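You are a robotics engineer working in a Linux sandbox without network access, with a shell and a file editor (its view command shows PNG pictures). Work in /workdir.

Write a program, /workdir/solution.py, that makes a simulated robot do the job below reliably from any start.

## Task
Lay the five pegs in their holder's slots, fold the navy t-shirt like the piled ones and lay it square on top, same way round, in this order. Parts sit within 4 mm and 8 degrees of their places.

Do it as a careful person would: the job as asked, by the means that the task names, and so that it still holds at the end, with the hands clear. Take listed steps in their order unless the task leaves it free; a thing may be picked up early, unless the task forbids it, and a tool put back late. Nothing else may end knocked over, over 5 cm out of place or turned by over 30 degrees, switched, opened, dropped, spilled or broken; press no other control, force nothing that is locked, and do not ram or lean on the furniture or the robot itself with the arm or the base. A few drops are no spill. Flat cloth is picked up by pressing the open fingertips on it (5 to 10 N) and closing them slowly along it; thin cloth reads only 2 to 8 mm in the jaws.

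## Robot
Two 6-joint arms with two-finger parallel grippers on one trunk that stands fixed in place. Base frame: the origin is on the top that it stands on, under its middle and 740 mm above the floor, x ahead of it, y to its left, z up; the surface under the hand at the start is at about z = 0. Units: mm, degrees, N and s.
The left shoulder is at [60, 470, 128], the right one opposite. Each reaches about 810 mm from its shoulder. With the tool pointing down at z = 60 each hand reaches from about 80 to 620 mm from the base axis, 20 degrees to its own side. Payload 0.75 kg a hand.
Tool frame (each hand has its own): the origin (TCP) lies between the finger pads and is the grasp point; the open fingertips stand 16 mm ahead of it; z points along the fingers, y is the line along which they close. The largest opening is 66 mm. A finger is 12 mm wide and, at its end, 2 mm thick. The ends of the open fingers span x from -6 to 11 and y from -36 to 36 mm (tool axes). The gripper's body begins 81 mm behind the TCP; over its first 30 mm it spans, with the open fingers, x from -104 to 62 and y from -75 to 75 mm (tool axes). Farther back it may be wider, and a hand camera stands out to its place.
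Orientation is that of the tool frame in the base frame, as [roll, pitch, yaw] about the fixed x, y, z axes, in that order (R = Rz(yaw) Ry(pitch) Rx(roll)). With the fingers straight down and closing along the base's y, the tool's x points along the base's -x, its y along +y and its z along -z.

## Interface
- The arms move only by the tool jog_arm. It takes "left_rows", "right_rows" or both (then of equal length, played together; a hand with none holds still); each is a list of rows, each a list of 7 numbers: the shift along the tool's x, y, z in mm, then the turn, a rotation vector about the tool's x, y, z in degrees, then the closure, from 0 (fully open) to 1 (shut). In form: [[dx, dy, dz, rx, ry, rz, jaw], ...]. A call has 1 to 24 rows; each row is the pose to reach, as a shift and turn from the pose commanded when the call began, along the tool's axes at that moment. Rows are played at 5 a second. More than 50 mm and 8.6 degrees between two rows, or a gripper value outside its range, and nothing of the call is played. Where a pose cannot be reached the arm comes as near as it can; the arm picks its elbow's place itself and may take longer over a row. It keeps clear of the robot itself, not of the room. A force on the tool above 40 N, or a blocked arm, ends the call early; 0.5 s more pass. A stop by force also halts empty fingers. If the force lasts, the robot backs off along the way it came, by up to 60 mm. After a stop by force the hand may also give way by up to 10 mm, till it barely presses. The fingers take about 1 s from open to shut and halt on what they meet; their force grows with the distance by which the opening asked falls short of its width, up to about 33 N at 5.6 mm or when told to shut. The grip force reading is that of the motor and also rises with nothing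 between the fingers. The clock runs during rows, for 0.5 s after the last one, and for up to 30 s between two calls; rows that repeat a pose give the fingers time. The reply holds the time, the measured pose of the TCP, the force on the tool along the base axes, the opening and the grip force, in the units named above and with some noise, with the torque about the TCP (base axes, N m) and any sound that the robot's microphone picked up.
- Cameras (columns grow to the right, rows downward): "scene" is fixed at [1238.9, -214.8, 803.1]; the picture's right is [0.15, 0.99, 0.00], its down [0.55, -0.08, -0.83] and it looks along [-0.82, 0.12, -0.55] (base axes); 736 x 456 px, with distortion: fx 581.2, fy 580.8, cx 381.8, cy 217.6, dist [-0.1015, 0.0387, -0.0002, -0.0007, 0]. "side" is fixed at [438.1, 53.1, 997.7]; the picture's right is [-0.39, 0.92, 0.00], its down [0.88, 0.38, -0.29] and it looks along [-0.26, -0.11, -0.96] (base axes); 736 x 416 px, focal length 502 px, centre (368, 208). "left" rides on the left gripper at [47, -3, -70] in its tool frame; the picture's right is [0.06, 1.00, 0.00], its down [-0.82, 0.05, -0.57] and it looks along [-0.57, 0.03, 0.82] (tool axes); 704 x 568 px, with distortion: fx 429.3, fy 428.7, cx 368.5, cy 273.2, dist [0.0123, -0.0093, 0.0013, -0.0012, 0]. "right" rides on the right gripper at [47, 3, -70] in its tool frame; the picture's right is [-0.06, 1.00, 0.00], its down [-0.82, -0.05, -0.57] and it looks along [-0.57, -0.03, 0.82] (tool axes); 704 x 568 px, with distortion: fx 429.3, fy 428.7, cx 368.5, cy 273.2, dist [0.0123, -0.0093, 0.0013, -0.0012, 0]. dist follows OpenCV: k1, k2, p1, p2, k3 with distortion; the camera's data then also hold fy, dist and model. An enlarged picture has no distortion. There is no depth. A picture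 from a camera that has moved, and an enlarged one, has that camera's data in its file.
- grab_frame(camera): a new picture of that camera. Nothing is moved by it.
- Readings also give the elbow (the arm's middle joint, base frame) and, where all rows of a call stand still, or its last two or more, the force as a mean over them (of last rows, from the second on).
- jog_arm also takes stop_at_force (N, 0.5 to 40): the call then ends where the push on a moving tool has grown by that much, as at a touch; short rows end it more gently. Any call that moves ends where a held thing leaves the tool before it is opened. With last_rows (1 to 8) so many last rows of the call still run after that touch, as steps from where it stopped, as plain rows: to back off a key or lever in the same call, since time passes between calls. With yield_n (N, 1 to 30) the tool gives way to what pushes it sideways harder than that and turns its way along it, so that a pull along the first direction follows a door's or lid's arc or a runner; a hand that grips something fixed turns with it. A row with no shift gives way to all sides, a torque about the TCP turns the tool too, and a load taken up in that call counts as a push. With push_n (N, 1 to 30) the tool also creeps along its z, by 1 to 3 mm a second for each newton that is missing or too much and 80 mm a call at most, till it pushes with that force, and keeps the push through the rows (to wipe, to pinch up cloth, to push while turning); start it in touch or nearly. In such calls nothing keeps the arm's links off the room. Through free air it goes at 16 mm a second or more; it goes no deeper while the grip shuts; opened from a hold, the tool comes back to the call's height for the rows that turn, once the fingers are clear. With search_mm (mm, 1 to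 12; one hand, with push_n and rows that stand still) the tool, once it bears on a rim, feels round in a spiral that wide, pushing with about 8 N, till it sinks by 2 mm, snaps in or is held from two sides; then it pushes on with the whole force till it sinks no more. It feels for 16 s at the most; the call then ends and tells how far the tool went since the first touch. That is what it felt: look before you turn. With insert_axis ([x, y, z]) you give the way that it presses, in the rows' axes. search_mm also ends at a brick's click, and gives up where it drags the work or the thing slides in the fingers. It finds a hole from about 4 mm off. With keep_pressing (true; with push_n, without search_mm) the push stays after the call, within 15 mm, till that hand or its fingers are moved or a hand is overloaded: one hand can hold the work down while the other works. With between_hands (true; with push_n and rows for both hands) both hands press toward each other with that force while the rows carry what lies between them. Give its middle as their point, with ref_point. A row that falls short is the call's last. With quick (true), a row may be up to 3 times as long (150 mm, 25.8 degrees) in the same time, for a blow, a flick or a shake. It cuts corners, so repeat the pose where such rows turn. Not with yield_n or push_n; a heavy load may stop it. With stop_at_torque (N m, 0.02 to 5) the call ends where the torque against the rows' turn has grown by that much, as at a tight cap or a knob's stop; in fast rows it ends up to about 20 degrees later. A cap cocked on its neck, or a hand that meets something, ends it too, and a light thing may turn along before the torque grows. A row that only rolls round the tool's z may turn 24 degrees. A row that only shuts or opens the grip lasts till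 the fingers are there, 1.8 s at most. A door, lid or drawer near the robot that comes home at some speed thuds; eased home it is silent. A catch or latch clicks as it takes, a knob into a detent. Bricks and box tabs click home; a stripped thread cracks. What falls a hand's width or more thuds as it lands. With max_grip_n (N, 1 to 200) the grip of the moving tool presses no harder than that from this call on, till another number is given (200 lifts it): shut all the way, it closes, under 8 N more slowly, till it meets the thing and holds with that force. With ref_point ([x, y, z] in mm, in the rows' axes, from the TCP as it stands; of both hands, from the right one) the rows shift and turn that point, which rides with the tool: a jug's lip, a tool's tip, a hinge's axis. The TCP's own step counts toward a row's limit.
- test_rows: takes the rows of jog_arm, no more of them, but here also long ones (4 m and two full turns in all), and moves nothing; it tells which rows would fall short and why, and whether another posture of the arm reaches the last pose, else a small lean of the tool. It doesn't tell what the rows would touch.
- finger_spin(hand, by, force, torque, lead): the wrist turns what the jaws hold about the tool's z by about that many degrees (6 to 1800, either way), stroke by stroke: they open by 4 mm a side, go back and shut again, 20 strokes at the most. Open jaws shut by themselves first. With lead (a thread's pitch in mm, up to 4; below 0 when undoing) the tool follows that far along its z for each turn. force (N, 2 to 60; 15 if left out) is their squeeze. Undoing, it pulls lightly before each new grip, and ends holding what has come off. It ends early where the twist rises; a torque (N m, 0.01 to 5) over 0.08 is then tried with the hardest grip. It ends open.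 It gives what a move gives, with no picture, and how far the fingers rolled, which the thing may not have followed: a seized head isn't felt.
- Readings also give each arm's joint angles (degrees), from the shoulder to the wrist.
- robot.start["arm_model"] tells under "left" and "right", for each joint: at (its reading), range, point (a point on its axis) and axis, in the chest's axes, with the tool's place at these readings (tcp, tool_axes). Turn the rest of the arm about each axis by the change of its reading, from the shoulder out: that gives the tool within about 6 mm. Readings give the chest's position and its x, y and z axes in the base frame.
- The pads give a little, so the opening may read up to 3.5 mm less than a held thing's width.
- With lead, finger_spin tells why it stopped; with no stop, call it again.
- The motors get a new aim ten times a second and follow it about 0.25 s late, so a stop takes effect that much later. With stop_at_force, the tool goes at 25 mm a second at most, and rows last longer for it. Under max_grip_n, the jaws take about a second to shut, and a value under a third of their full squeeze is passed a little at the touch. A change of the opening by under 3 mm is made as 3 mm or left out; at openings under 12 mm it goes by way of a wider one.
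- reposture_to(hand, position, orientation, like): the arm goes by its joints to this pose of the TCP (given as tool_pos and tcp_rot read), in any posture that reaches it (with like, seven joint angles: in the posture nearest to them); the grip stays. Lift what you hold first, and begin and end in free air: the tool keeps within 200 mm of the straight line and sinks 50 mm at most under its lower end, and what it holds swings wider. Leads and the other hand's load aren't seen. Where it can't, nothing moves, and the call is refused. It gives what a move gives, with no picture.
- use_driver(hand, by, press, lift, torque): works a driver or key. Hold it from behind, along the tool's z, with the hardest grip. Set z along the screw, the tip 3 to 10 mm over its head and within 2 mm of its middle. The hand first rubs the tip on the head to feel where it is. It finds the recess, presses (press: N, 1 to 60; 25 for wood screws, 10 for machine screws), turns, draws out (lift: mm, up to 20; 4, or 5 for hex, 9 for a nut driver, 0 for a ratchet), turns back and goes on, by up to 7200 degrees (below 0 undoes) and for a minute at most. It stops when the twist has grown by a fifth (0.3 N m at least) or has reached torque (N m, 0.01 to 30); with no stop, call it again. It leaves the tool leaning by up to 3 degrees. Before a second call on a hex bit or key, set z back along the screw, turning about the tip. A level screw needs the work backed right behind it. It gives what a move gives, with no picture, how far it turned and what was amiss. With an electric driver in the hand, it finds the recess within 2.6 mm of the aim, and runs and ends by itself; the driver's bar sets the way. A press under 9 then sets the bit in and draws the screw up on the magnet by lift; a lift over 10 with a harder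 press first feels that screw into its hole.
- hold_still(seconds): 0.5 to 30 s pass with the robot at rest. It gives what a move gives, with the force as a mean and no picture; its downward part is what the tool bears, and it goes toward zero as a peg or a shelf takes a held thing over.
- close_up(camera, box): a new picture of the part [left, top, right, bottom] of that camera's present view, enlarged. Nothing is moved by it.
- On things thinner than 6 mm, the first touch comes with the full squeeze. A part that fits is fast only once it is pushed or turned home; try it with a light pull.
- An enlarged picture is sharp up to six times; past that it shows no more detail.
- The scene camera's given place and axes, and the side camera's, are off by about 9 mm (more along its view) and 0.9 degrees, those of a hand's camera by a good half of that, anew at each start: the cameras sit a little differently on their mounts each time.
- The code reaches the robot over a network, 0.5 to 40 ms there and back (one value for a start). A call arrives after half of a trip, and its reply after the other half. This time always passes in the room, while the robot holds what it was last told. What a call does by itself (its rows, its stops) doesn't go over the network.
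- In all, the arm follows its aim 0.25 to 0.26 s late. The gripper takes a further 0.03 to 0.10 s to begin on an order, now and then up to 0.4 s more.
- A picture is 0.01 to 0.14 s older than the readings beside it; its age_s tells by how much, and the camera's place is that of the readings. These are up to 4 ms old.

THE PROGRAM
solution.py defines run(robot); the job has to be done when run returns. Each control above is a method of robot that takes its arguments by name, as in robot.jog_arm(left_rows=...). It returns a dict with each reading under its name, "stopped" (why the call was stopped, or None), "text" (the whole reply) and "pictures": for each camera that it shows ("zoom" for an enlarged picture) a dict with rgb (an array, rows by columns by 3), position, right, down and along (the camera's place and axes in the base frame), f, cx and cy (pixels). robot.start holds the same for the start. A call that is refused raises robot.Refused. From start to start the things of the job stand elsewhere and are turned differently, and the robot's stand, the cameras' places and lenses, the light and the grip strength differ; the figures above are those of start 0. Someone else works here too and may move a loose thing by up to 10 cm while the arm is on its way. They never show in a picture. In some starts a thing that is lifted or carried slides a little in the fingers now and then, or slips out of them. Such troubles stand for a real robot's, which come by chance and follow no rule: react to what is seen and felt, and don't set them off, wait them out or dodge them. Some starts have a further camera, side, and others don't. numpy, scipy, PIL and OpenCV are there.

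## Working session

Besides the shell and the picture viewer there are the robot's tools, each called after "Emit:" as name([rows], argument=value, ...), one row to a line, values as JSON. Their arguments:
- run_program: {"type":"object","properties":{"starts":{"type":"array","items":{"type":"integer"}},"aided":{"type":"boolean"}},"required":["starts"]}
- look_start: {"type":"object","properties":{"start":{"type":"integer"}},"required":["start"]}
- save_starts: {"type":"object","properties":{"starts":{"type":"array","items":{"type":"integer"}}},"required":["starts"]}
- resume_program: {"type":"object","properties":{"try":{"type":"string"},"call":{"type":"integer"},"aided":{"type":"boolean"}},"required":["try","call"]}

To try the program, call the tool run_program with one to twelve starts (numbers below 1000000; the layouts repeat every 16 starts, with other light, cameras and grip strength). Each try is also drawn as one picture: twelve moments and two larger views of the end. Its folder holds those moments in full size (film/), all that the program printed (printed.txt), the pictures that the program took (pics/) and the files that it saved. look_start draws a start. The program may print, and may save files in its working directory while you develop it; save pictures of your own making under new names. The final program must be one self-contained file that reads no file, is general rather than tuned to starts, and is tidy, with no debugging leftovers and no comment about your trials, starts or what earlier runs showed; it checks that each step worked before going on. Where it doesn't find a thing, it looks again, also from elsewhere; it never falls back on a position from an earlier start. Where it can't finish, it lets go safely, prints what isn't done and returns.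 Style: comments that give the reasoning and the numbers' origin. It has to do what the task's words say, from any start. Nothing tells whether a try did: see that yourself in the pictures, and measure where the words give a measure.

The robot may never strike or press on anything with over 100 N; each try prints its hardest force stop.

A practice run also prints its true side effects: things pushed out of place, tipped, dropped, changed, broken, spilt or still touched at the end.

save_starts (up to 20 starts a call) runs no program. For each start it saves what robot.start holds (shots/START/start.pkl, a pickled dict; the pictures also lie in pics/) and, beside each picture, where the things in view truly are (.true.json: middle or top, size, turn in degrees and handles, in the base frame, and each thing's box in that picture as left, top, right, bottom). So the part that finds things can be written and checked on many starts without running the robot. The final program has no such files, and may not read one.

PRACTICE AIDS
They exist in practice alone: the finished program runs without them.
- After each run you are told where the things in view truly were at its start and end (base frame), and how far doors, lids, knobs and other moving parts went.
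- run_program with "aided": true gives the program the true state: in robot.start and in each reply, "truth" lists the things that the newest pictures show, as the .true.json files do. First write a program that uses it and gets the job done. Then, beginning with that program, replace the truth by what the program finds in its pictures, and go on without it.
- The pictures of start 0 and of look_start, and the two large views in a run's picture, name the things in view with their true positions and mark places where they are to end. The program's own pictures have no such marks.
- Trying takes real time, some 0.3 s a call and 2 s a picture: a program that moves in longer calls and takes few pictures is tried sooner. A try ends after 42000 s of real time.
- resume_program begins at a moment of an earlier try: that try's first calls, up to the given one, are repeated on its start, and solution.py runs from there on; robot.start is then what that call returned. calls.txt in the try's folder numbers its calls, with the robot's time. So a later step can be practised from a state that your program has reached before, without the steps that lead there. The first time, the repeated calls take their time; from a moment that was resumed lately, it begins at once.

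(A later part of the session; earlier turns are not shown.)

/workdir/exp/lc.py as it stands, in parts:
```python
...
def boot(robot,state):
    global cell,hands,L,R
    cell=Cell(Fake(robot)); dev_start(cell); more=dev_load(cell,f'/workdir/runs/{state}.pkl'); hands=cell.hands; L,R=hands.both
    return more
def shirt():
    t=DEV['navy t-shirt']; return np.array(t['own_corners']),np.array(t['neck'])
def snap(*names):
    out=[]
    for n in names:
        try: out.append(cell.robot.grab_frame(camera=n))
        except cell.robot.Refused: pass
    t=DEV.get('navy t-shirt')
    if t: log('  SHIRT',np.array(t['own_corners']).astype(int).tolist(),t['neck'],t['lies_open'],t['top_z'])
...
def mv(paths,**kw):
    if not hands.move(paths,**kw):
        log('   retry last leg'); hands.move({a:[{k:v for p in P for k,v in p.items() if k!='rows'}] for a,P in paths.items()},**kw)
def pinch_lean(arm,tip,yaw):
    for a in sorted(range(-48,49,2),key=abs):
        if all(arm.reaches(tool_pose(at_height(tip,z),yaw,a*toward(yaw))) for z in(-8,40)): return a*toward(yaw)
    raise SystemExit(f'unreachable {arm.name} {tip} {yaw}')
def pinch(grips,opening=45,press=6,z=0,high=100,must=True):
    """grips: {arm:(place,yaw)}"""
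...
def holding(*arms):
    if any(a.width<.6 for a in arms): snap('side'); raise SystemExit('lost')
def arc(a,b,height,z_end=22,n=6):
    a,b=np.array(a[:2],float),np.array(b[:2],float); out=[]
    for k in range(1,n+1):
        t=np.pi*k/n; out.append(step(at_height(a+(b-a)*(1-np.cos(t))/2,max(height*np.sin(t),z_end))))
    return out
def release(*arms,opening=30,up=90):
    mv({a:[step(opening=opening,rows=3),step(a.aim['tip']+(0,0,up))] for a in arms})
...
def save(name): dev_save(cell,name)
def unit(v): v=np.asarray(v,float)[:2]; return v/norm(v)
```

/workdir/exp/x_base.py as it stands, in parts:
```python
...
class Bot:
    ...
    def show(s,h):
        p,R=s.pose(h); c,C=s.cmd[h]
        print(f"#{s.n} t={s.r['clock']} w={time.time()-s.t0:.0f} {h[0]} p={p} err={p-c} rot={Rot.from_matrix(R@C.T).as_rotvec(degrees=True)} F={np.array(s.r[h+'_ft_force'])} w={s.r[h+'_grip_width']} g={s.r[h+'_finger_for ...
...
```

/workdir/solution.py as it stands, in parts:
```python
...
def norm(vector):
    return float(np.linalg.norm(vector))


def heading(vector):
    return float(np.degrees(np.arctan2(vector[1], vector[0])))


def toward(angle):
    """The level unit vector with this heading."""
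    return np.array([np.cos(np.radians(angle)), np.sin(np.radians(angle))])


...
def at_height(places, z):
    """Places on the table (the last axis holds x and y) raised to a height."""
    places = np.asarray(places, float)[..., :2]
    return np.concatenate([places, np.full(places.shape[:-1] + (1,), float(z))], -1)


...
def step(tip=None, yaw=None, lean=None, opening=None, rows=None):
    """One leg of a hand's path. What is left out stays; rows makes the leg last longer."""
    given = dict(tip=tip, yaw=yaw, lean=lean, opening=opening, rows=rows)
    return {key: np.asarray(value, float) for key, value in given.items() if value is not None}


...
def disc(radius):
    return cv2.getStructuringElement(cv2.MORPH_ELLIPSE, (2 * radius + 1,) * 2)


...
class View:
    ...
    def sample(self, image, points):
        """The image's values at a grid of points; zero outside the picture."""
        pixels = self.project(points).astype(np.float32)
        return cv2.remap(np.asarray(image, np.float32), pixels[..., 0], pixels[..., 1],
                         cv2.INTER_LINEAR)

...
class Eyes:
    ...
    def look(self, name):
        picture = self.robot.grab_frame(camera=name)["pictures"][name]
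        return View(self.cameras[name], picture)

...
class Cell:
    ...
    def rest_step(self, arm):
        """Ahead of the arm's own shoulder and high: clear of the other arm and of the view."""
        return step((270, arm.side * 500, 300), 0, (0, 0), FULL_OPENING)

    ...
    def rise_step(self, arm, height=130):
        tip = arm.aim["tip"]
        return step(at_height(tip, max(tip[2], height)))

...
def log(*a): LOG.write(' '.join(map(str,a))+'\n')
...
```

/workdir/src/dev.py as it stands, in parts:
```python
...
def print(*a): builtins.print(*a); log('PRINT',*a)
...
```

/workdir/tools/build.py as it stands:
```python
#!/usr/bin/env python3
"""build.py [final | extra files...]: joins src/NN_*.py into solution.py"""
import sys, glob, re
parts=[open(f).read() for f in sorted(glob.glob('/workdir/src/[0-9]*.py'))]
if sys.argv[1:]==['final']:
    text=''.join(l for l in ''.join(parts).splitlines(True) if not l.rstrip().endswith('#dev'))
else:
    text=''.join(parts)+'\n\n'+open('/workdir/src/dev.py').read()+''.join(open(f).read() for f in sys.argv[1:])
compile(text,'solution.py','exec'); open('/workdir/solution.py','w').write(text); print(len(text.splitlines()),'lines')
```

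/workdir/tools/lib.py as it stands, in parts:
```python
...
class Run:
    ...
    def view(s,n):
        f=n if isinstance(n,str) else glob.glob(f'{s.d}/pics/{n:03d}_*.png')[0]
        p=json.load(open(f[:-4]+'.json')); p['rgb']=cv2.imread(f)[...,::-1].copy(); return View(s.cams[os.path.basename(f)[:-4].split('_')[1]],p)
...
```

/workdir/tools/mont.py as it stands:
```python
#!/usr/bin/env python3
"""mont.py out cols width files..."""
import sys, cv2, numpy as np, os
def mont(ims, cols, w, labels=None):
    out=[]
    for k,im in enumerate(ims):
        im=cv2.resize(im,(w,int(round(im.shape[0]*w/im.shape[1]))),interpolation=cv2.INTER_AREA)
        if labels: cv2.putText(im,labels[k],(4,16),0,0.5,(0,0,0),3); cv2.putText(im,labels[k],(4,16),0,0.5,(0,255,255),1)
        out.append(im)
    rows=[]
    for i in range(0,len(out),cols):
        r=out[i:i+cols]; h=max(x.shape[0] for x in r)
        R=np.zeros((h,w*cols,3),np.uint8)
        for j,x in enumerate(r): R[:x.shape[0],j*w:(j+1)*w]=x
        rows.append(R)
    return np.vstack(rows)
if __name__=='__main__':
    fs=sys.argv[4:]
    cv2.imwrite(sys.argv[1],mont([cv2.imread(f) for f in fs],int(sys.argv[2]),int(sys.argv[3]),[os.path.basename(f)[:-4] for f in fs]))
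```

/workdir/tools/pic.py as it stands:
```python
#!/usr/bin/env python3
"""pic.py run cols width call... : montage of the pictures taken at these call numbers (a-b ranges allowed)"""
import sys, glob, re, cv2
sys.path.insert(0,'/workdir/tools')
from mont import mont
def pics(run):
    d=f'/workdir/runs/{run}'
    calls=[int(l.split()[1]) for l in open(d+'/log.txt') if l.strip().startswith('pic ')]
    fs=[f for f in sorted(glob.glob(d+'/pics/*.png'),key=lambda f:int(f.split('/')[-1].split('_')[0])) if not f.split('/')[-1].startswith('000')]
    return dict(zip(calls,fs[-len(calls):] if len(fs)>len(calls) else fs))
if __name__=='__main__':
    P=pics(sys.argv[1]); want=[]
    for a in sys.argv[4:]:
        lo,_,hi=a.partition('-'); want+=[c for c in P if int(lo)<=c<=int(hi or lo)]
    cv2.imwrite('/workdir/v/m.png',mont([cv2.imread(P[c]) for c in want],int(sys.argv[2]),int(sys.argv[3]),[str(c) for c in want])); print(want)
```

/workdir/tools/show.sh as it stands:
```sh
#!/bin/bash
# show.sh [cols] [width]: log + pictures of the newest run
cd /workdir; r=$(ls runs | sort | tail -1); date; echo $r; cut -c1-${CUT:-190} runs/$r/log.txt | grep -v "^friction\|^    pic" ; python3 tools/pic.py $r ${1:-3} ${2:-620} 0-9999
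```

View /workdir/v/m.png

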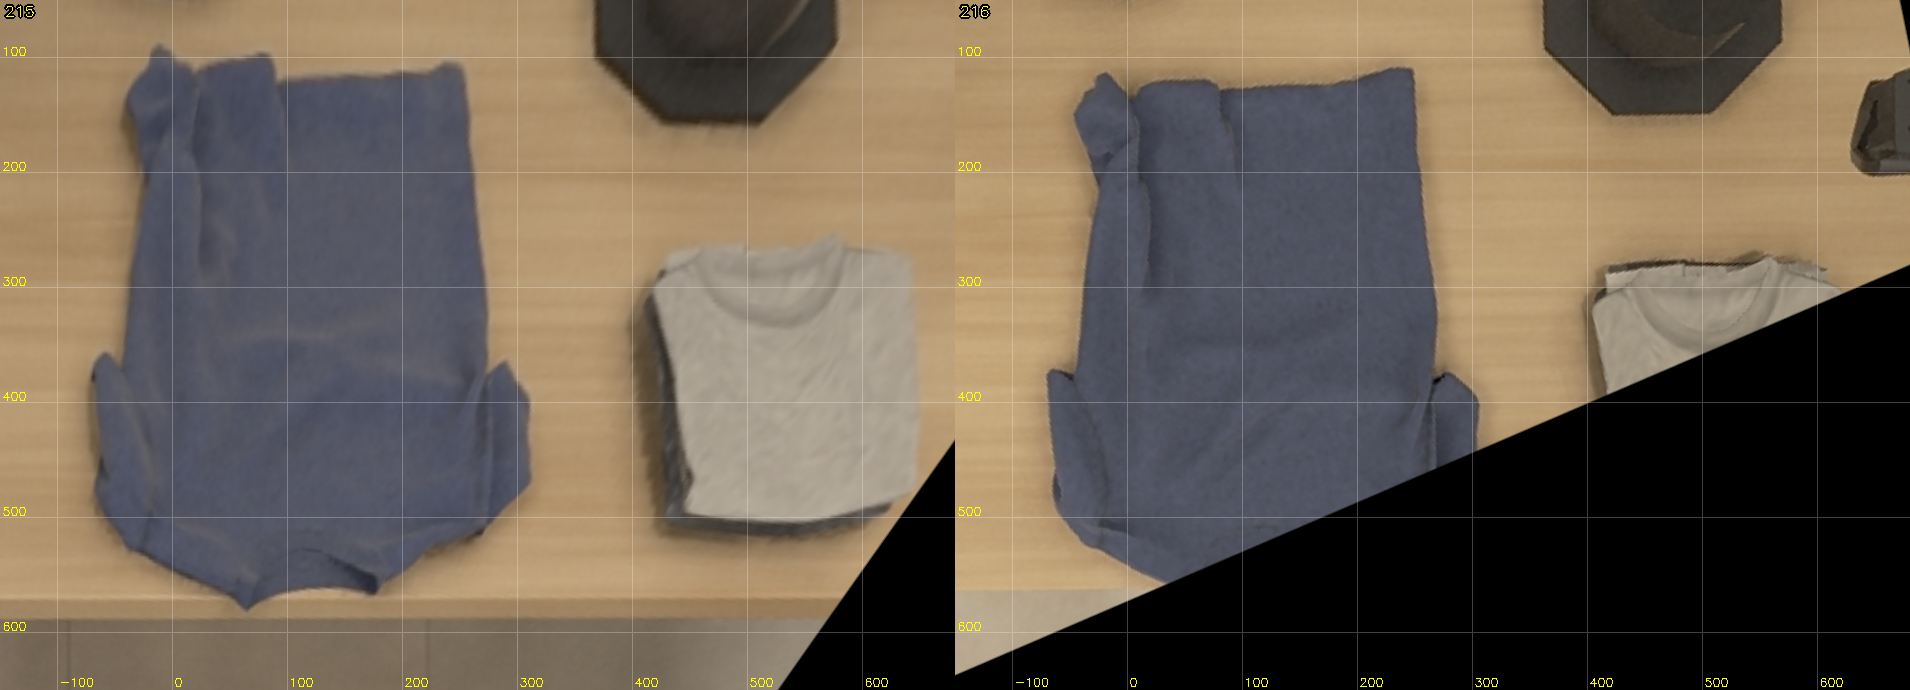

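```bash
cd /workdir && cat > /tmp/z.py <<'EOF'
import cv2,glob,sys
sys.path.insert(0,'/workdir/tools')
from pic import pics
from mont import mont
import numpy as np
def crop(f,x,y,r=50):
    im=cv2.imread(f); im=cv2.copyMakeBorder(im,r,r,r,r,0)[y:y+2*r,x:x+2*r]; im=(255*(im/255.)**0.6).astype('u1'); return cv2.resize(im,(460,460),interpolation=cv2.INTER_CUBIC)
A=pics('014_start0');B=pics('015_start0');C=pics('016_start0')
ims=[crop(A[186],370,230),crop(A[189],365,265),crop(A[194],345,180),crop(B[204],320,200),crop(C[210],400,200),crop(C[216],400,220),crop(C[215],420,240)]
cv2.imwrite('/workdir/v/a.png',mont(ims,4,460))
fs=sorted(glob.glob('/workdir/runs/007_start0/pics/*.png')); print([f.split('/')[-1] for f in fs])
cv2.imwrite('/workdir/v/m.png',mont([cv2.imread(f) for f in fs if not f.split('/')[-1].startswith('000')][-9:],3,620))
EOF
python3 /tmp/z.py
```

```text
['014_scene.png', '018_scene.png', '019_side.png', '020_right.png', '025_right.png', '027_scene.png', '028_side.png', '030_scene.png', '031_side.png']
```

View /workdir/v/a.png

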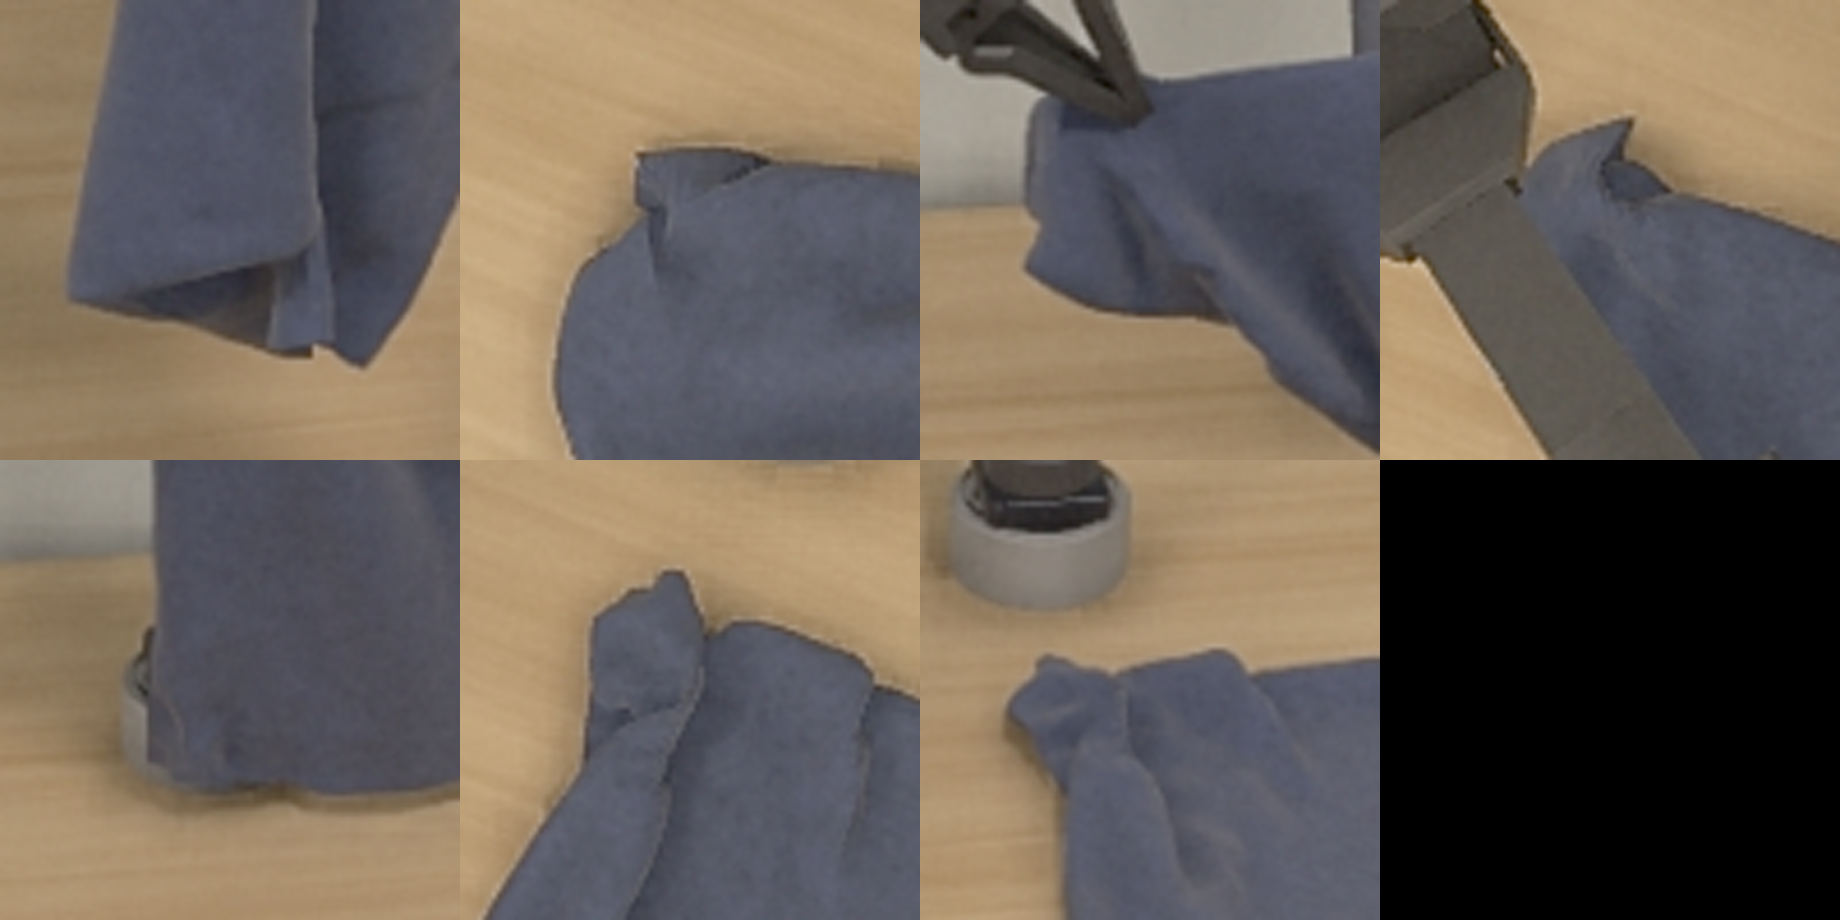

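View /workdir/v/m.png

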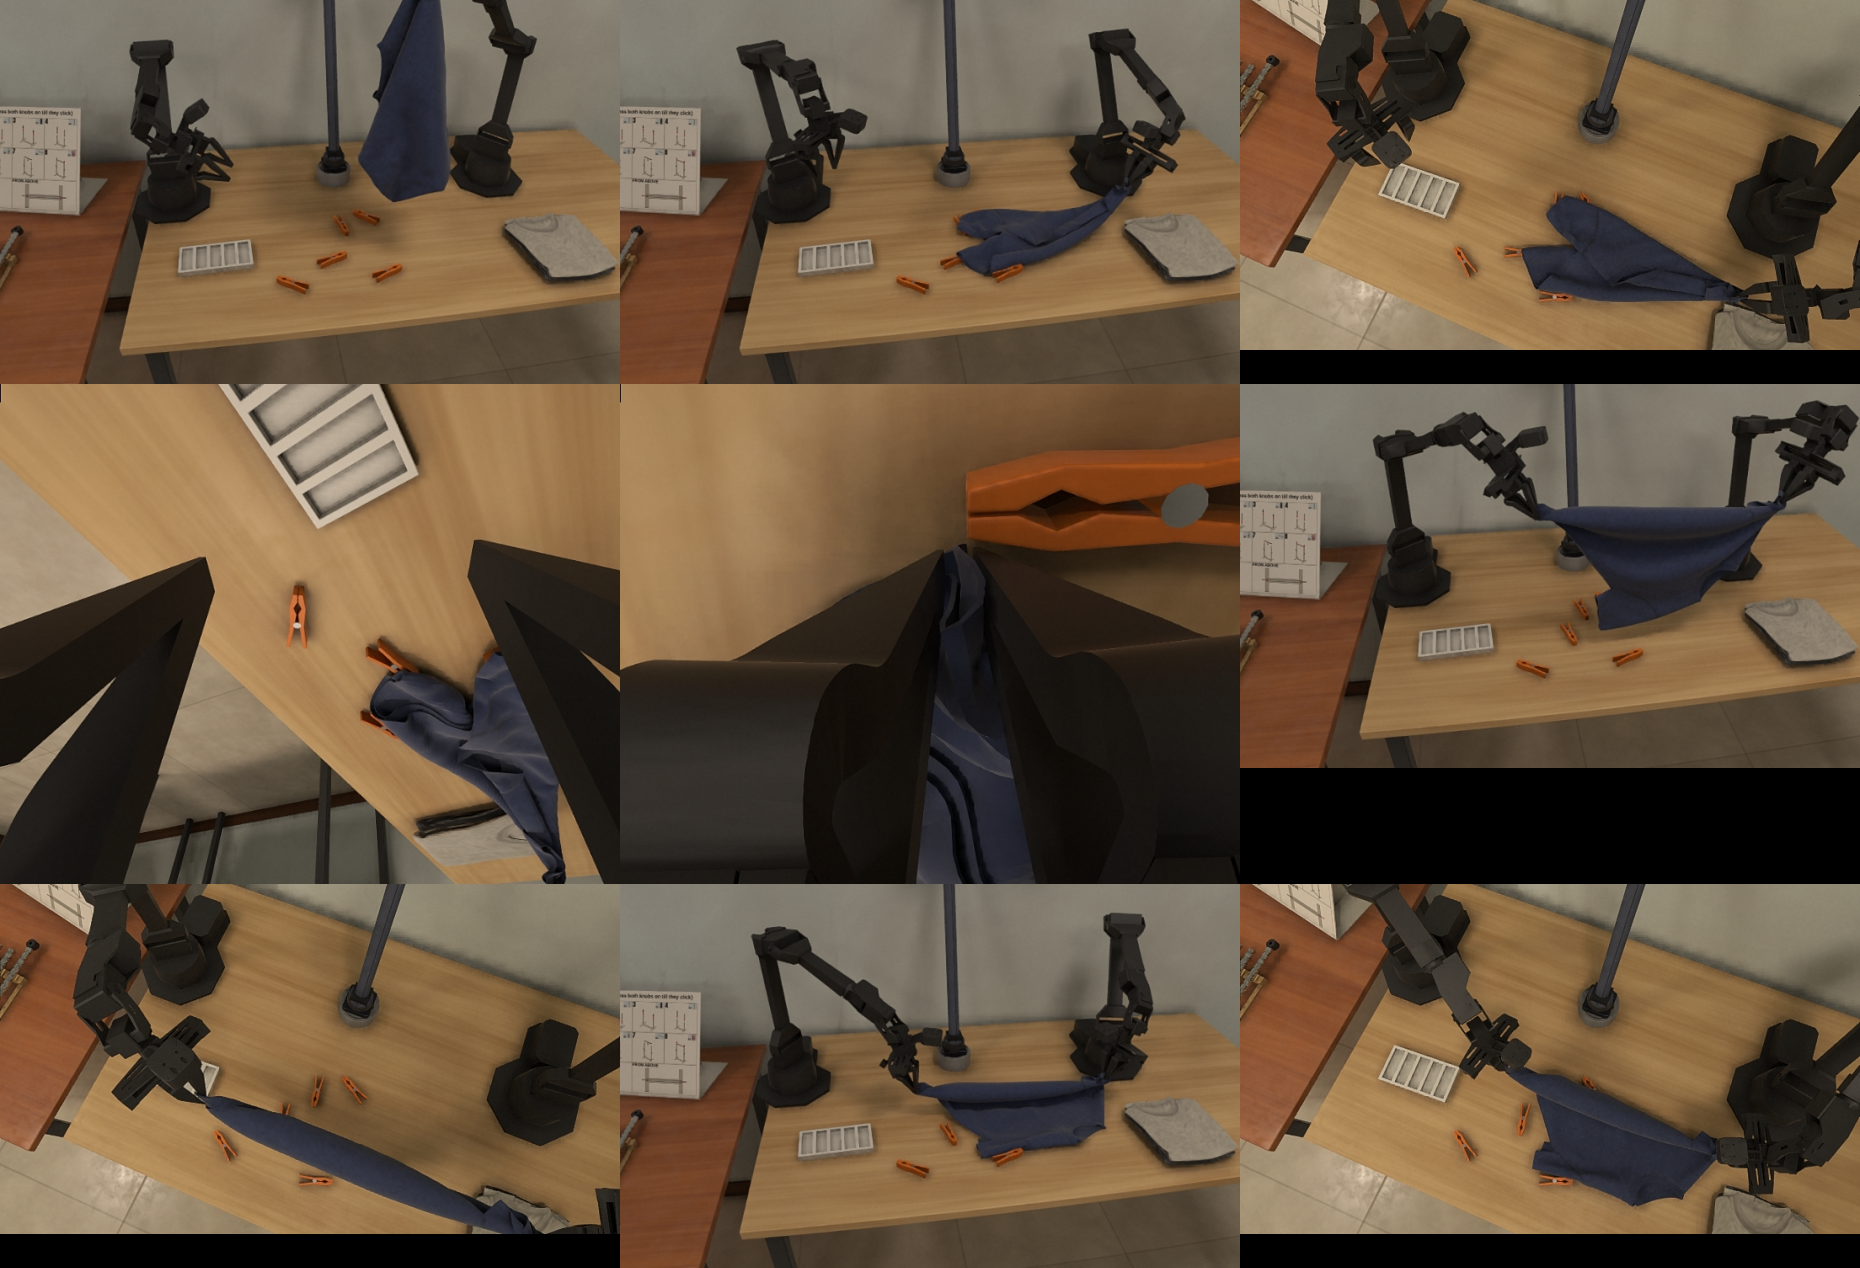

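```bash
cd /workdir && cat >> exp/lc.py <<'EOF'
def edge_at(view,p,d,z=4,reach=60):
    t=np.arange(-reach,reach,.5); pts=at_height(np.array(p[:2])+t[:,None]*np.array(d),z)
    m=view.sample(view.navy,pts[:,None])[:,0]>.5
    k=np.flatnonzero(m[:-1]&~m[1:]); k=k[np.argmin(np.abs(t[k]))]; return pts[k,:2]
def hover(arm,p,yaw,h=80,opening=66):
    mv({arm:[cell.rise_step(arm,h),step(at_height(p,h),yaw,pinch_lean(arm,p,yaw),opening),step(rows=1)]},stride=46); return cell.eyes.look(arm.name)
EOF
cat > exp/e6.py <<'EOF'
def main(robot):
    boot(robot,'016_start0/s2'); d=np.array((0,1.))
    for x,opening,inside in((300,36,10),(240,24,15),(190,54,4)):
        v=hover(L,(x,262),0); e=edge_at(v,(x,262),d); log('EDGE',e)
        pinch({L:(e-inside*d,0)},opening=opening,high=50,must=False)
        mv({L:[step(L.aim['tip']+(0,0,25)),step(rows=1)]}); cell.eyes.look('left'); log('W',L.width)
        mv({L:[step(L.aim['tip']+(0,8,-20)),step(opening=30,rows=3),step(at_height(L.aim['tip'],70))]})
    v=hover(L,(135,250),0); e=edge_at(v,(135,250),d); log('EDGE',e)
    pinch({L:(e-10*d,0)},opening=36,high=50)
    mv({L:arc(L.tip,e-118*d,45,14)}); cell.eyes.look('left'); release(L)
    mv({L:[step((200,420,200))]}); snap('scene','side'); save('s1')
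EOF
python3 tools/build.py exp/lc.py exp/e6.py && python3 -m py_compile solution.py
```

```text
1474 lines
```

Emit:
resume_program(try="016_start0", call=216, aided=true)

```text
start 0: the program ran to its end; ended at 393 s after 37 calls; force stops 0; side effects: none; picture: runs/017_start0/film.png
truly, at the start (base frame, mm): peg holder middle [325.0, -342.0, 8.0], turned -177.0 degrees; line peg middle [430.0, 59.0, 8.0], turned 112.0 degrees; line peg middle [368.0, -62.0, 8.0], turned 111.0 degrees; line peg middle [438.0, -167.0, 8.0], turned -122.0 degrees; line peg middle [212.0, 54.0, 8.0], turned -133.0 degrees; line peg middle [240.0, -16.0, 8.0], turned 10.0 degrees; navy t-shirt middle [371.0, 252.0, 26.0], its own corners (two of the hem, then the upper outer ends) [[427.0, 272.0, 6.0], [398.0, 227.0, 2.0], [363.0, 286.0, 1.0], [363.0, 106.0, 7.0]], the middle of its top edge [329.0, 216.0, 2.0], 20% lying open
truly, at the end (base frame, mm): peg holder middle [322.0, -343.0, 8.0], turned -178.0 degrees; line peg middle [319.0, -274.0, 14.0], turned 1.0 degrees; line peg middle [322.0, -377.0, 14.0], turned 2.0 degrees; line peg middle [324.0, -408.0, 14.0], turned 179.0 degrees; line peg middle [322.0, -309.0, 14.0], turned -178.0 degrees; line peg middle [321.0, -344.0, 14.0], turned 2.0 degrees; navy t-shirt middle [360.0, 105.0, 8.0], its own corners (two of the hem, then the upper outer ends) [[123.0, 161.0, 15.0], [130.0, -9.0, 13.0], [430.0, -48.0, 1.0], [474.0, 267.0, 1.0]], the middle of its top edge [564.0, 118.0, 2.0], 70% lying open; piled t-shirt middle [412.0, 508.0, 31.0], turned 94.0 degrees; piled t-shirt middle [399.0, 513.0, 10.0], turned 91.0 degrees
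```

```bash
cd /workdir && tools/show.sh 4 480
```

```text
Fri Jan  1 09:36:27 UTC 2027
017_start0
    t=353.2 w=166 #217 n=10 l tip=[297.6 267.9  77.2] miss=[-2.4  5.9 -2.8] F=[-2.9  1.9 -0.4] w=65.8
EDGE [300. 265.]
    t=354.4 w=168 #219 n=3 l tip=[297.1 258.1  15.1] miss=[-2.9  3.1 -0.9] F=[ 0.9 -0.1  1.7] w=35.7
    t=355.1 w=172 #220 n=1 l tip=[298.7 256.5   7.3] miss=[-1.3  1.5 -0.7] F=[-0.3  0.   1.4] w=35.7
    t=358.1 w=203 #221 n=6 l tip=[301.6 252.9   2.8] miss=[ 1.6 -2.1 -5.2] F=[-0.3 -0.3  7.7] w=2.4
PINCH [('left', 2.4, array([301.6, 252.9,   2.8]))]
    t=359.0 w=214 #222 n=2 l tip=[297.5 256.   23.4] miss=[-4.1  3.1 -4.4] F=[ 0.1 -0.8 -1.5] w=2.4
W 2.4
    t=361.0 w=233 #224 n=6 l tip=[301.2 255.7  67.8] miss=[-0.4  2.8 -2.2] F=[-0.5  0.6 -1.7] w=29.4
    t=362.4 w=234 #225 n=4 l tip=[241.1 262.2  77.7] miss=[ 1.1  0.2 -2.3] F=[ 2.  -2.2 -0.3] w=66.1
EDGE [240.  267.5]
    t=364.1 w=239 #227 n=3 l tip=[239.7 257.9  13.2] miss=[-0.3  5.4 -2.8] F=[ 0.8 -0.8  2.4] w=23.4
    t=364.8 w=243 #228 n=1 l tip=[239.7 254.2   5.6] miss=[-0.3  1.7 -2.4] F=[ 0.9 -0.9  0.4] w=23.4
    t=368.2 w=278 #229 n=6 l tip=[241.  251.    2.7] miss=[ 1.  -1.5 -5.3] F=[-2.   1.1  9.5] w=0.0
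PINCH [('left', 0.0, array([241. , 251. ,   2.7]))]
    t=369.1 w=285 #230 n=2 l tip=[239.4 255.4  23.3] miss=[-1.6  4.4 -4.4] F=[-1.6  1.6 -1.2] w=0.0 !! stopped in row 2 (left hand): the held thing left the tool; the commanded pose is now t
   retry last leg
    t=369.8 w=286 #231 n=1 l tip=[242.7 250.2  30.5] miss=[ 1.7 -0.9  2.9] F=[ 0.4  1.  -2.4] w=0.0
W 0.0
    t=371.6 w=294 #233 n=6 l tip=[243.8 248.7  74.3] miss=[ 2.8 -2.4  4.3] F=[-0.2  0.3 -2.8] w=29.7
    t=372.9 w=295 #234 n=4 l tip=[193.  259.5  81.6] miss=[ 3.  -2.5  1.6] F=[ 1.8 -2.5 -1.3] w=66.1
EDGE [190. 263.]
    t=374.1 w=297 #236 n=3 l tip=[192.7 258.   17.1] miss=[ 2.7 -1.   1.1] F=[0.5 0.  1.1] w=53.9
    t=374.9 w=299 #237 n=1 l tip=[192.1 258.5   8.2] miss=[ 2.1 -0.5  0.2] F=[ 1.6 -0.3  2. ] w=53.9
    t=377.8 w=322 #238 n=6 l tip=[195.3 253.9   2.4] miss=[ 5.3 -5.1 -5.6] F=[-1.8  3.6 13.7] w=0.0
PINCH [('left', 0.0, array([195.3, 253.9,   2.4]))]
    t=378.8 w=328 #239 n=2 l tip=[192.2 256.9  22.5] miss=[-3.1  3.  -5. ] F=[-0.5  1.5 -1.2] w=0.0 !! stopped in row 2 (left hand): the held thing left the tool; the commanded pose is now t
   retry last leg
    t=379.5 w=328 #240 n=1 l tip=[195.9 252.2  30.2] miss=[ 0.6 -1.7  2.8] F=[ 0.1  0.1 -2.6] w=0.0
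W 0.0
    t=381.5 w=335 #242 n=6 l tip=[195.1 250.1  70.9] miss=[-0.2 -3.8  0.9] F=[-0.2  0.  -2. ] w=30.1
    t=382.8 w=335 #243 n=4 l tip=[137.8 247.   82. ] miss=[ 2.8 -3.   2. ] F=[ 1.2 -3.1  0. ] w=66.1
EDGE [135. 259.]
    t=384.0 w=338 #245 n=3 l tip=[137.2 248.   15.8] miss=[ 2.2 -1.  -0.2] F=[-0.3 -1.6  1. ] w=36.0
    t=384.8 w=343 #246 n=1 l tip=[136.4 247.6   7.2] miss=[ 1.4 -1.4 -0.8] F=[ 0.2 -1.   1.8] w=36.0
    t=387.3 w=367 #247 n=6 l tip=[138.1 241.7   2.3] miss=[ 3.1 -7.3 -5.7] F=[-0.5 -0.2  9.2] w=2.1
PINCH [('left', 2.1, array([138.1, 241.7,   2.3]))]
    t=389.1 w=386 #248 n=6 l tip=[134.7 140.8  12.5] miss=[-0.3 -0.2 -1.5] F=[-0.6  4.1  0.3] w=2.1
    t=391.1 w=403 #250 n=6 l tip=[135.5 140.1 100.5] miss=[ 0.5 -0.9 -3.5] F=[ 0.2  0.2 -2.6] w=29.7
    t=393.2 w=405 #251 n=8 l tip=[199.  419.9 199.4] miss=[-1.  -0.1 -0.6] F=[ 0.8  0.7 -1.8] w=29.7
  SHIRT [[123, 161, 15], [130, -9, 13], [430, -48, 1], [474, 267, 1]] [564.0, 118.0, 2.0] 0.7 38.0
SAVED s1 after call 253
[218, 223, 226, 232, 235, 241, 244, 249, 252, 253]
```

View /workdir/v/m.png

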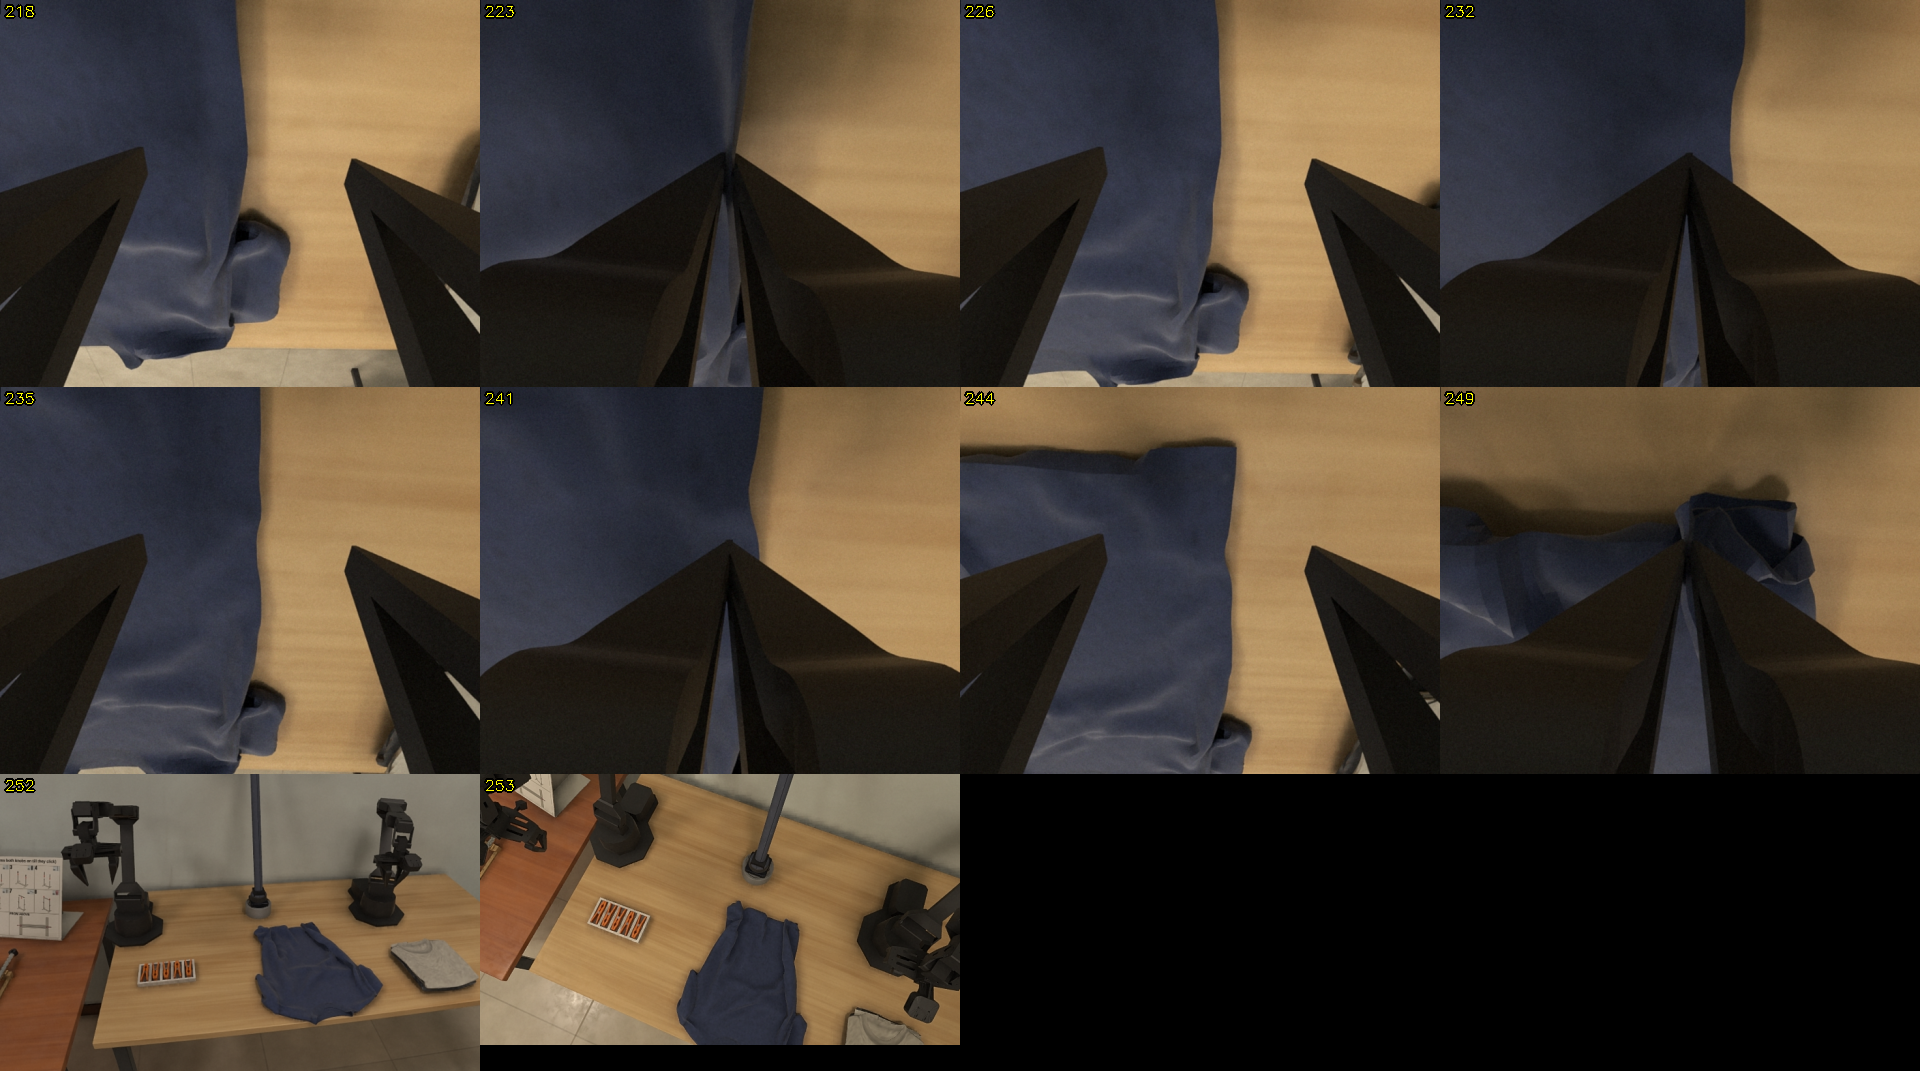

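```bash
cd /workdir && BOX=60,420,-80,320 RES=2 python3 tools/top.py 017_start0 s1 2 252 253
```

```text
[252, 253]
```

View /workdir/v/m.png

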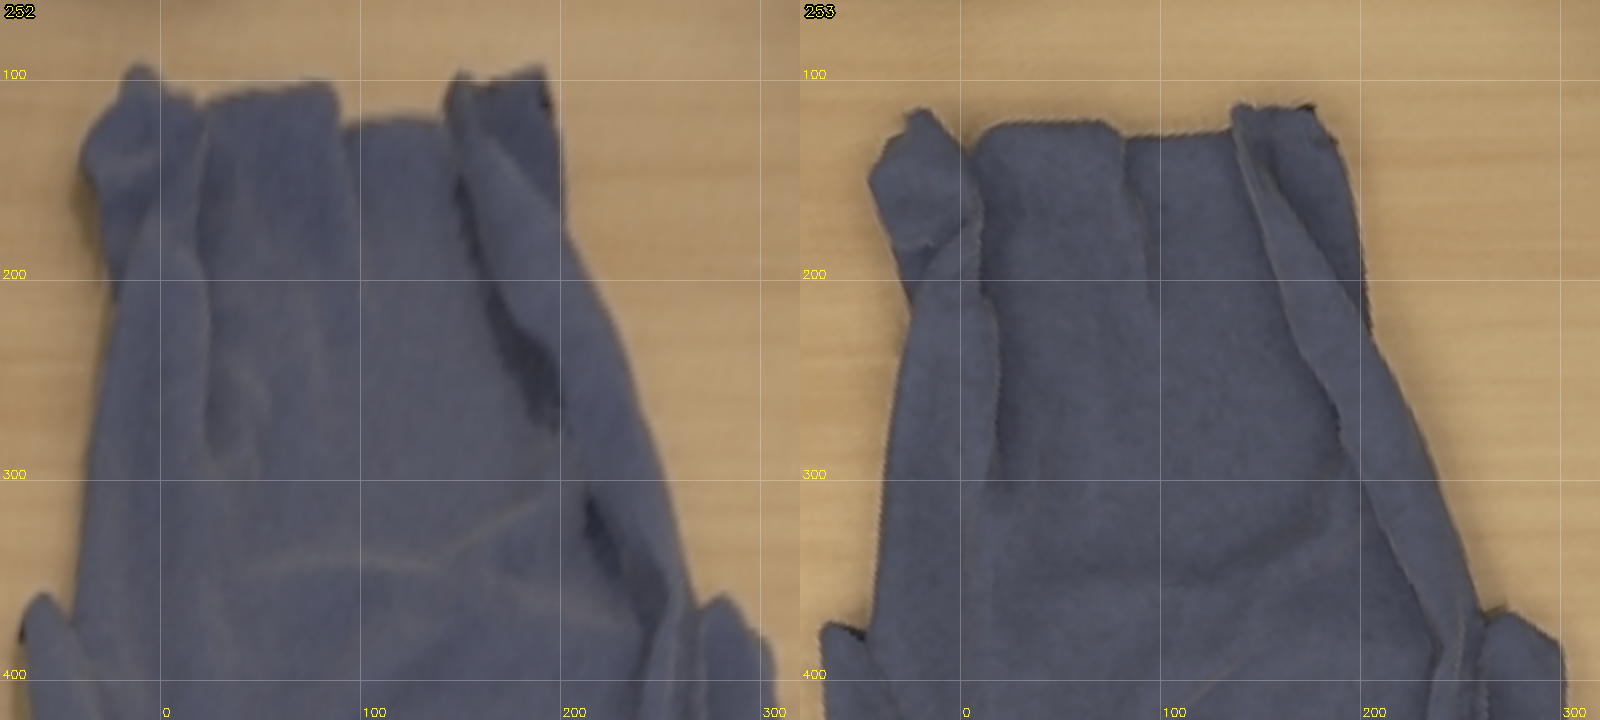

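```bash
cd /workdir
cat >> exp/lc.py <<'EOF'
GRID=np.stack(np.meshgrid(np.arange(20,620,2.),np.arange(-400,700,2.),indexing='ij'),-1)
def navy_points(view,z=4,near=None):
    m=(view.sample(view.navy,at_height(GRID,z))>.5).astype('u1'); m=cv2.morphologyEx(m,cv2.MORPH_OPEN,disc(2))
    n,lab,st,_=cv2.connectedComponentsWithStats(m); return GRID[lab==1+np.argmax(st[1:,4])]
def extreme(pts,d):
    s=pts@d; return pts[s>s.max()-4].mean(0)
EOF
cat > exp/e7.py <<'EOF'
def main(robot):
    boot(robot,'012_start0/state'); snap('scene')
    C,neck=shirt(); d=unit(np.array(DEV['navy t-shirt']['centre'])-C[3]); g=C[3,:2]+20*d
    pinch({L:(g,heading(d))},high=150,z=4)
    mv({L:[step((*g,120)),step((330,120,350),-60),step((330,0,620),-60),step((330,-110,600)),step(rows=3)]},stride=46)
    snap('scene')
    mv({L:[step((330,330,350),lean=(0,-50))]})
    snap('side'); save('s1')
    v=cell.eyes.look('scene'); P=navy_points(v); P=P[P[:,0]>200]; H=extreme(P,np.array((0,-1.))); log('H',H,shirt()[0][1])
    v=hover(R,H,90); P=navy_points(v); P=P[np.linalg.norm(P-H,axis=1)<60]; H=extreme(P,np.array((0,-1.))); d=unit(P.mean(0)-H); log('H',H,d)
    pinch({R:(H+20*d,heading(d))},opening=50,high=60)
    mv({L:[step((400,360,380)),step((480,400,380),-90,(0,-40))],R:[step((380,-50,200)),step((480,-90,380),90,(0,40))]},stride=46)
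    holding(L,R); snap('scene')
    mv({L:[step((170,340,50),lean=(0,-30))],R:[step((170,-150,50),lean=(0,30))]})
    release(L); snap('scene','side'); save('s2')
    C,neck=shirt(); S=C[2]; d=unit(C[2]*0+neck-S); d=toward(heading(d)+25)
    hover(L,S[:2]+22*d,heading(d))
    pinch({L:(S[:2]+22*d,heading(d))},high=60)
    mv({L:[step((350,150,250),-90,(0,0)),step((260,235,560),-90,(0,-30)),step(rows=3)],R:[step((230,-120,200)),step((260,-95,490),90,(0,30))]},stride=46)
    holding(L,R); snap('scene','side'); save('s3')
    mv({L:[step((120,235,560)),step((150,235,500)),step((500,235,110)),step((560,235,25),lean=(0,-10))],R:[step((130,-95,490)),step((150,-95,430)),step((480,-95,40)),step((485,-95,25),lean=(0,10))]})
    release(L,R); mv({a:[cell.rest_step(a)] for a in(L,R)},stride=48)
    snap('scene','side'); save('s4')
EOF
python3 tools/build.py exp/lc.py exp/e7.py && python3 -m py_compile solution.py
```

```text
1492 lines
```

Emit:
resume_program(try="012_start0", call=178, aided=true)

```text
start 0: the program ran to its end; ended at 323 s after 18 calls; force stops 0; side effects: ft tee is still touched; picture: runs/018_start0/film.png
truly, at the start (base frame, mm): peg holder middle [325.0, -342.0, 8.0], turned -177.0 degrees; line peg middle [430.0, 59.0, 8.0], turned 112.0 degrees; line peg middle [368.0, -62.0, 8.0], turned 111.0 degrees; line peg middle [438.0, -167.0, 8.0], turned -122.0 degrees; line peg middle [212.0, 54.0, 8.0], turned -133.0 degrees; line peg middle [240.0, -16.0, 8.0], turned 10.0 degrees; navy t-shirt middle [371.0, 252.0, 26.0], its own corners (two of the hem, then the upper outer ends) [[427.0, 272.0, 6.0], [398.0, 227.0, 2.0], [363.0, 286.0, 1.0], [363.0, 106.0, 7.0]], the middle of its top edge [329.0, 216.0, 2.0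], 20% lying open
truly, at the end (base frame, mm): peg holder middle [322.0, -343.0, 8.0], turned -178.0 degrees; line peg middle [319.0, -274.0, 14.0], turned 1.0 degrees; line peg middle [322.0, -377.0, 14.0], turned 2.0 degrees; line peg middle [324.0, -408.0, 14.0], turned 179.0 degrees; line peg middle [322.0, -309.0, 14.0], turned -178.0 degrees; line peg middle [321.0, -344.0, 14.0], turned 2.0 degrees; navy t-shirt middle [456.0, 336.0, 126.0], its own corners (two of the hem, then the upper outer ends) [[471.0, 373.0, 15.0], [303.0, 202.0, 2.0], [460.0, 266.0, 1.0], [484.0, 419.0, 374.0]], the middle of its top edge [484.0, 443.0, 152.0], 23% lying open; piled t-shirt middle [412.0, 508.0, 31.0], turned 94.0 degrees; piled t-shirt middle [399.0, 513.0, 10.0], turned 91.0 degrees
ABORT lost
```

```bash
cd /workdir && tools/show.sh 4 480
```

```text
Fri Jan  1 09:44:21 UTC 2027
018_start0
  SHIRT [[427, 272, 6], [398, 227, 2], [363, 286, 1], [363, 106, 7]] [329.0, 216.0, 2.0] 0.2 80.0
    t=286.5 w=7 #180 n=18 l tip=[363.3 129.8  16.9] miss=[-0.8  3.9 -3.1] F=[ 0.  -0.7  1.1] w=45.5
    t=287.2 w=11 #181 n=1 l tip=[363.5 127.7  10.1] miss=[-0.6  1.7 -1.9] F=[-2.6  3.4  0.7] w=45.5
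    t=289.6 w=28 #182 n=6 l tip=[367.4 124.5   3.3] miss=[ 3.3 -1.4 -8.7] F=[-0.1 -0.1 10.7] w=3.1
PINCH [('left', 3.1, array([367.4, 124.5,   3.3]))]
    t=295.1 w=80 #183 n=24 l tip=[333.4 120.  332.6] miss=[ 1.7 -0.3 -6.4] F=[-0.6  1.2 -3.2] w=3.1
    t=300.1 w=119 #184 n=22 l tip=[ 334.5 -112.6  594.2] miss=[ 4.5 -2.6 -5.8] F=[-3.7  6.7 -5.4] w=3.1
  SHIRT [[359, -134, 236], [315, -115, 77], [395, -16, 139], [340, -114, 572]] [323.0, -88.0, 372.0] 0.12 614.0
    t=304.5 w=154 #186 n=19 l tip=[331.5 330.3 346.5] miss=[ 1.5  0.3 -3.5] F=[3.2 1.1 1.5] w=3.1
  SHIRT [[340, 241, 13], [303, 12, 2], [402, 155, 1], [324, 344, 335]] [319.0, 352.0, 110.0] 0.27 360.0
SAVED s1 after call 187
H [315.7  15.4] [303.  13.   2.]
    t=308.2 w=181 #189 n=15 r tip=[316.6  15.7  82. ] miss=[0.9 0.4 2. ] F=[-1.3 -1.7 -0.3] w=66.1
H [312.5   5.5] [0.3 0.9]
    t=310.1 w=192 #191 n=6 r tip=[319.9  24.4  17.6] miss=[ 1.  -0.1  1.6] F=[ 0.  -0.2  0.6] w=49.7
    t=310.8 w=196 #192 n=1 r tip=[318.6  24.8   8.3] miss=[-0.3  0.4  0.3] F=[1.4 0.2 0.9] w=49.7
    t=318.0 w=249 #193 n=6 r tip=[320.1  30.    2.1] miss=[ 1.2  5.6 -5.9] F=[-0.4 -1.8  7. ] w=1.0
PINCH [('right', 1.0, array([320.1,  30. ,   2.1]))]
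    t=319.9 w=262 #194 n=14 l tip=[371.7 347.2 360.6] miss=[-108.3  -52.8  -19.4] F=[ 0.5 -0.2  0.7] w=3.1 !! stopped in row 4 (right hand): the held thing left the tool; the commanded pose 
    t=319.9 w=262 #194 n=14 r tip=[349.9 -14.2 108.6] miss=[-130.1   75.8 -271.4] F=[-1.7 -2.2 -1. ] w=0.3 !! stopped in row 4 (right hand): the held thing left the tool; the commanded pose 
   retry last leg
    t=323.0 w=279 #195 n=12 l tip=[480.7 401.1 385.9] miss=[0.7 1.1 5.9] F=[-6.9 -1.8 -6.1] w=3.1
    t=323.0 w=279 #195 n=12 r tip=[479.1 -93.5 388.4] miss=[-0.9 -3.5  8.4] F=[7.  3.4 4.2] w=0.3
  SHIRT [[471, 373, 15], [303, 202, 2], [460, 266, 1], [484, 419, 374]] [484.0, 444.0, 152.0] 0.23 399.0
PRINT ABORT lost
[179, 185, 187, 188, 190, 196]
```

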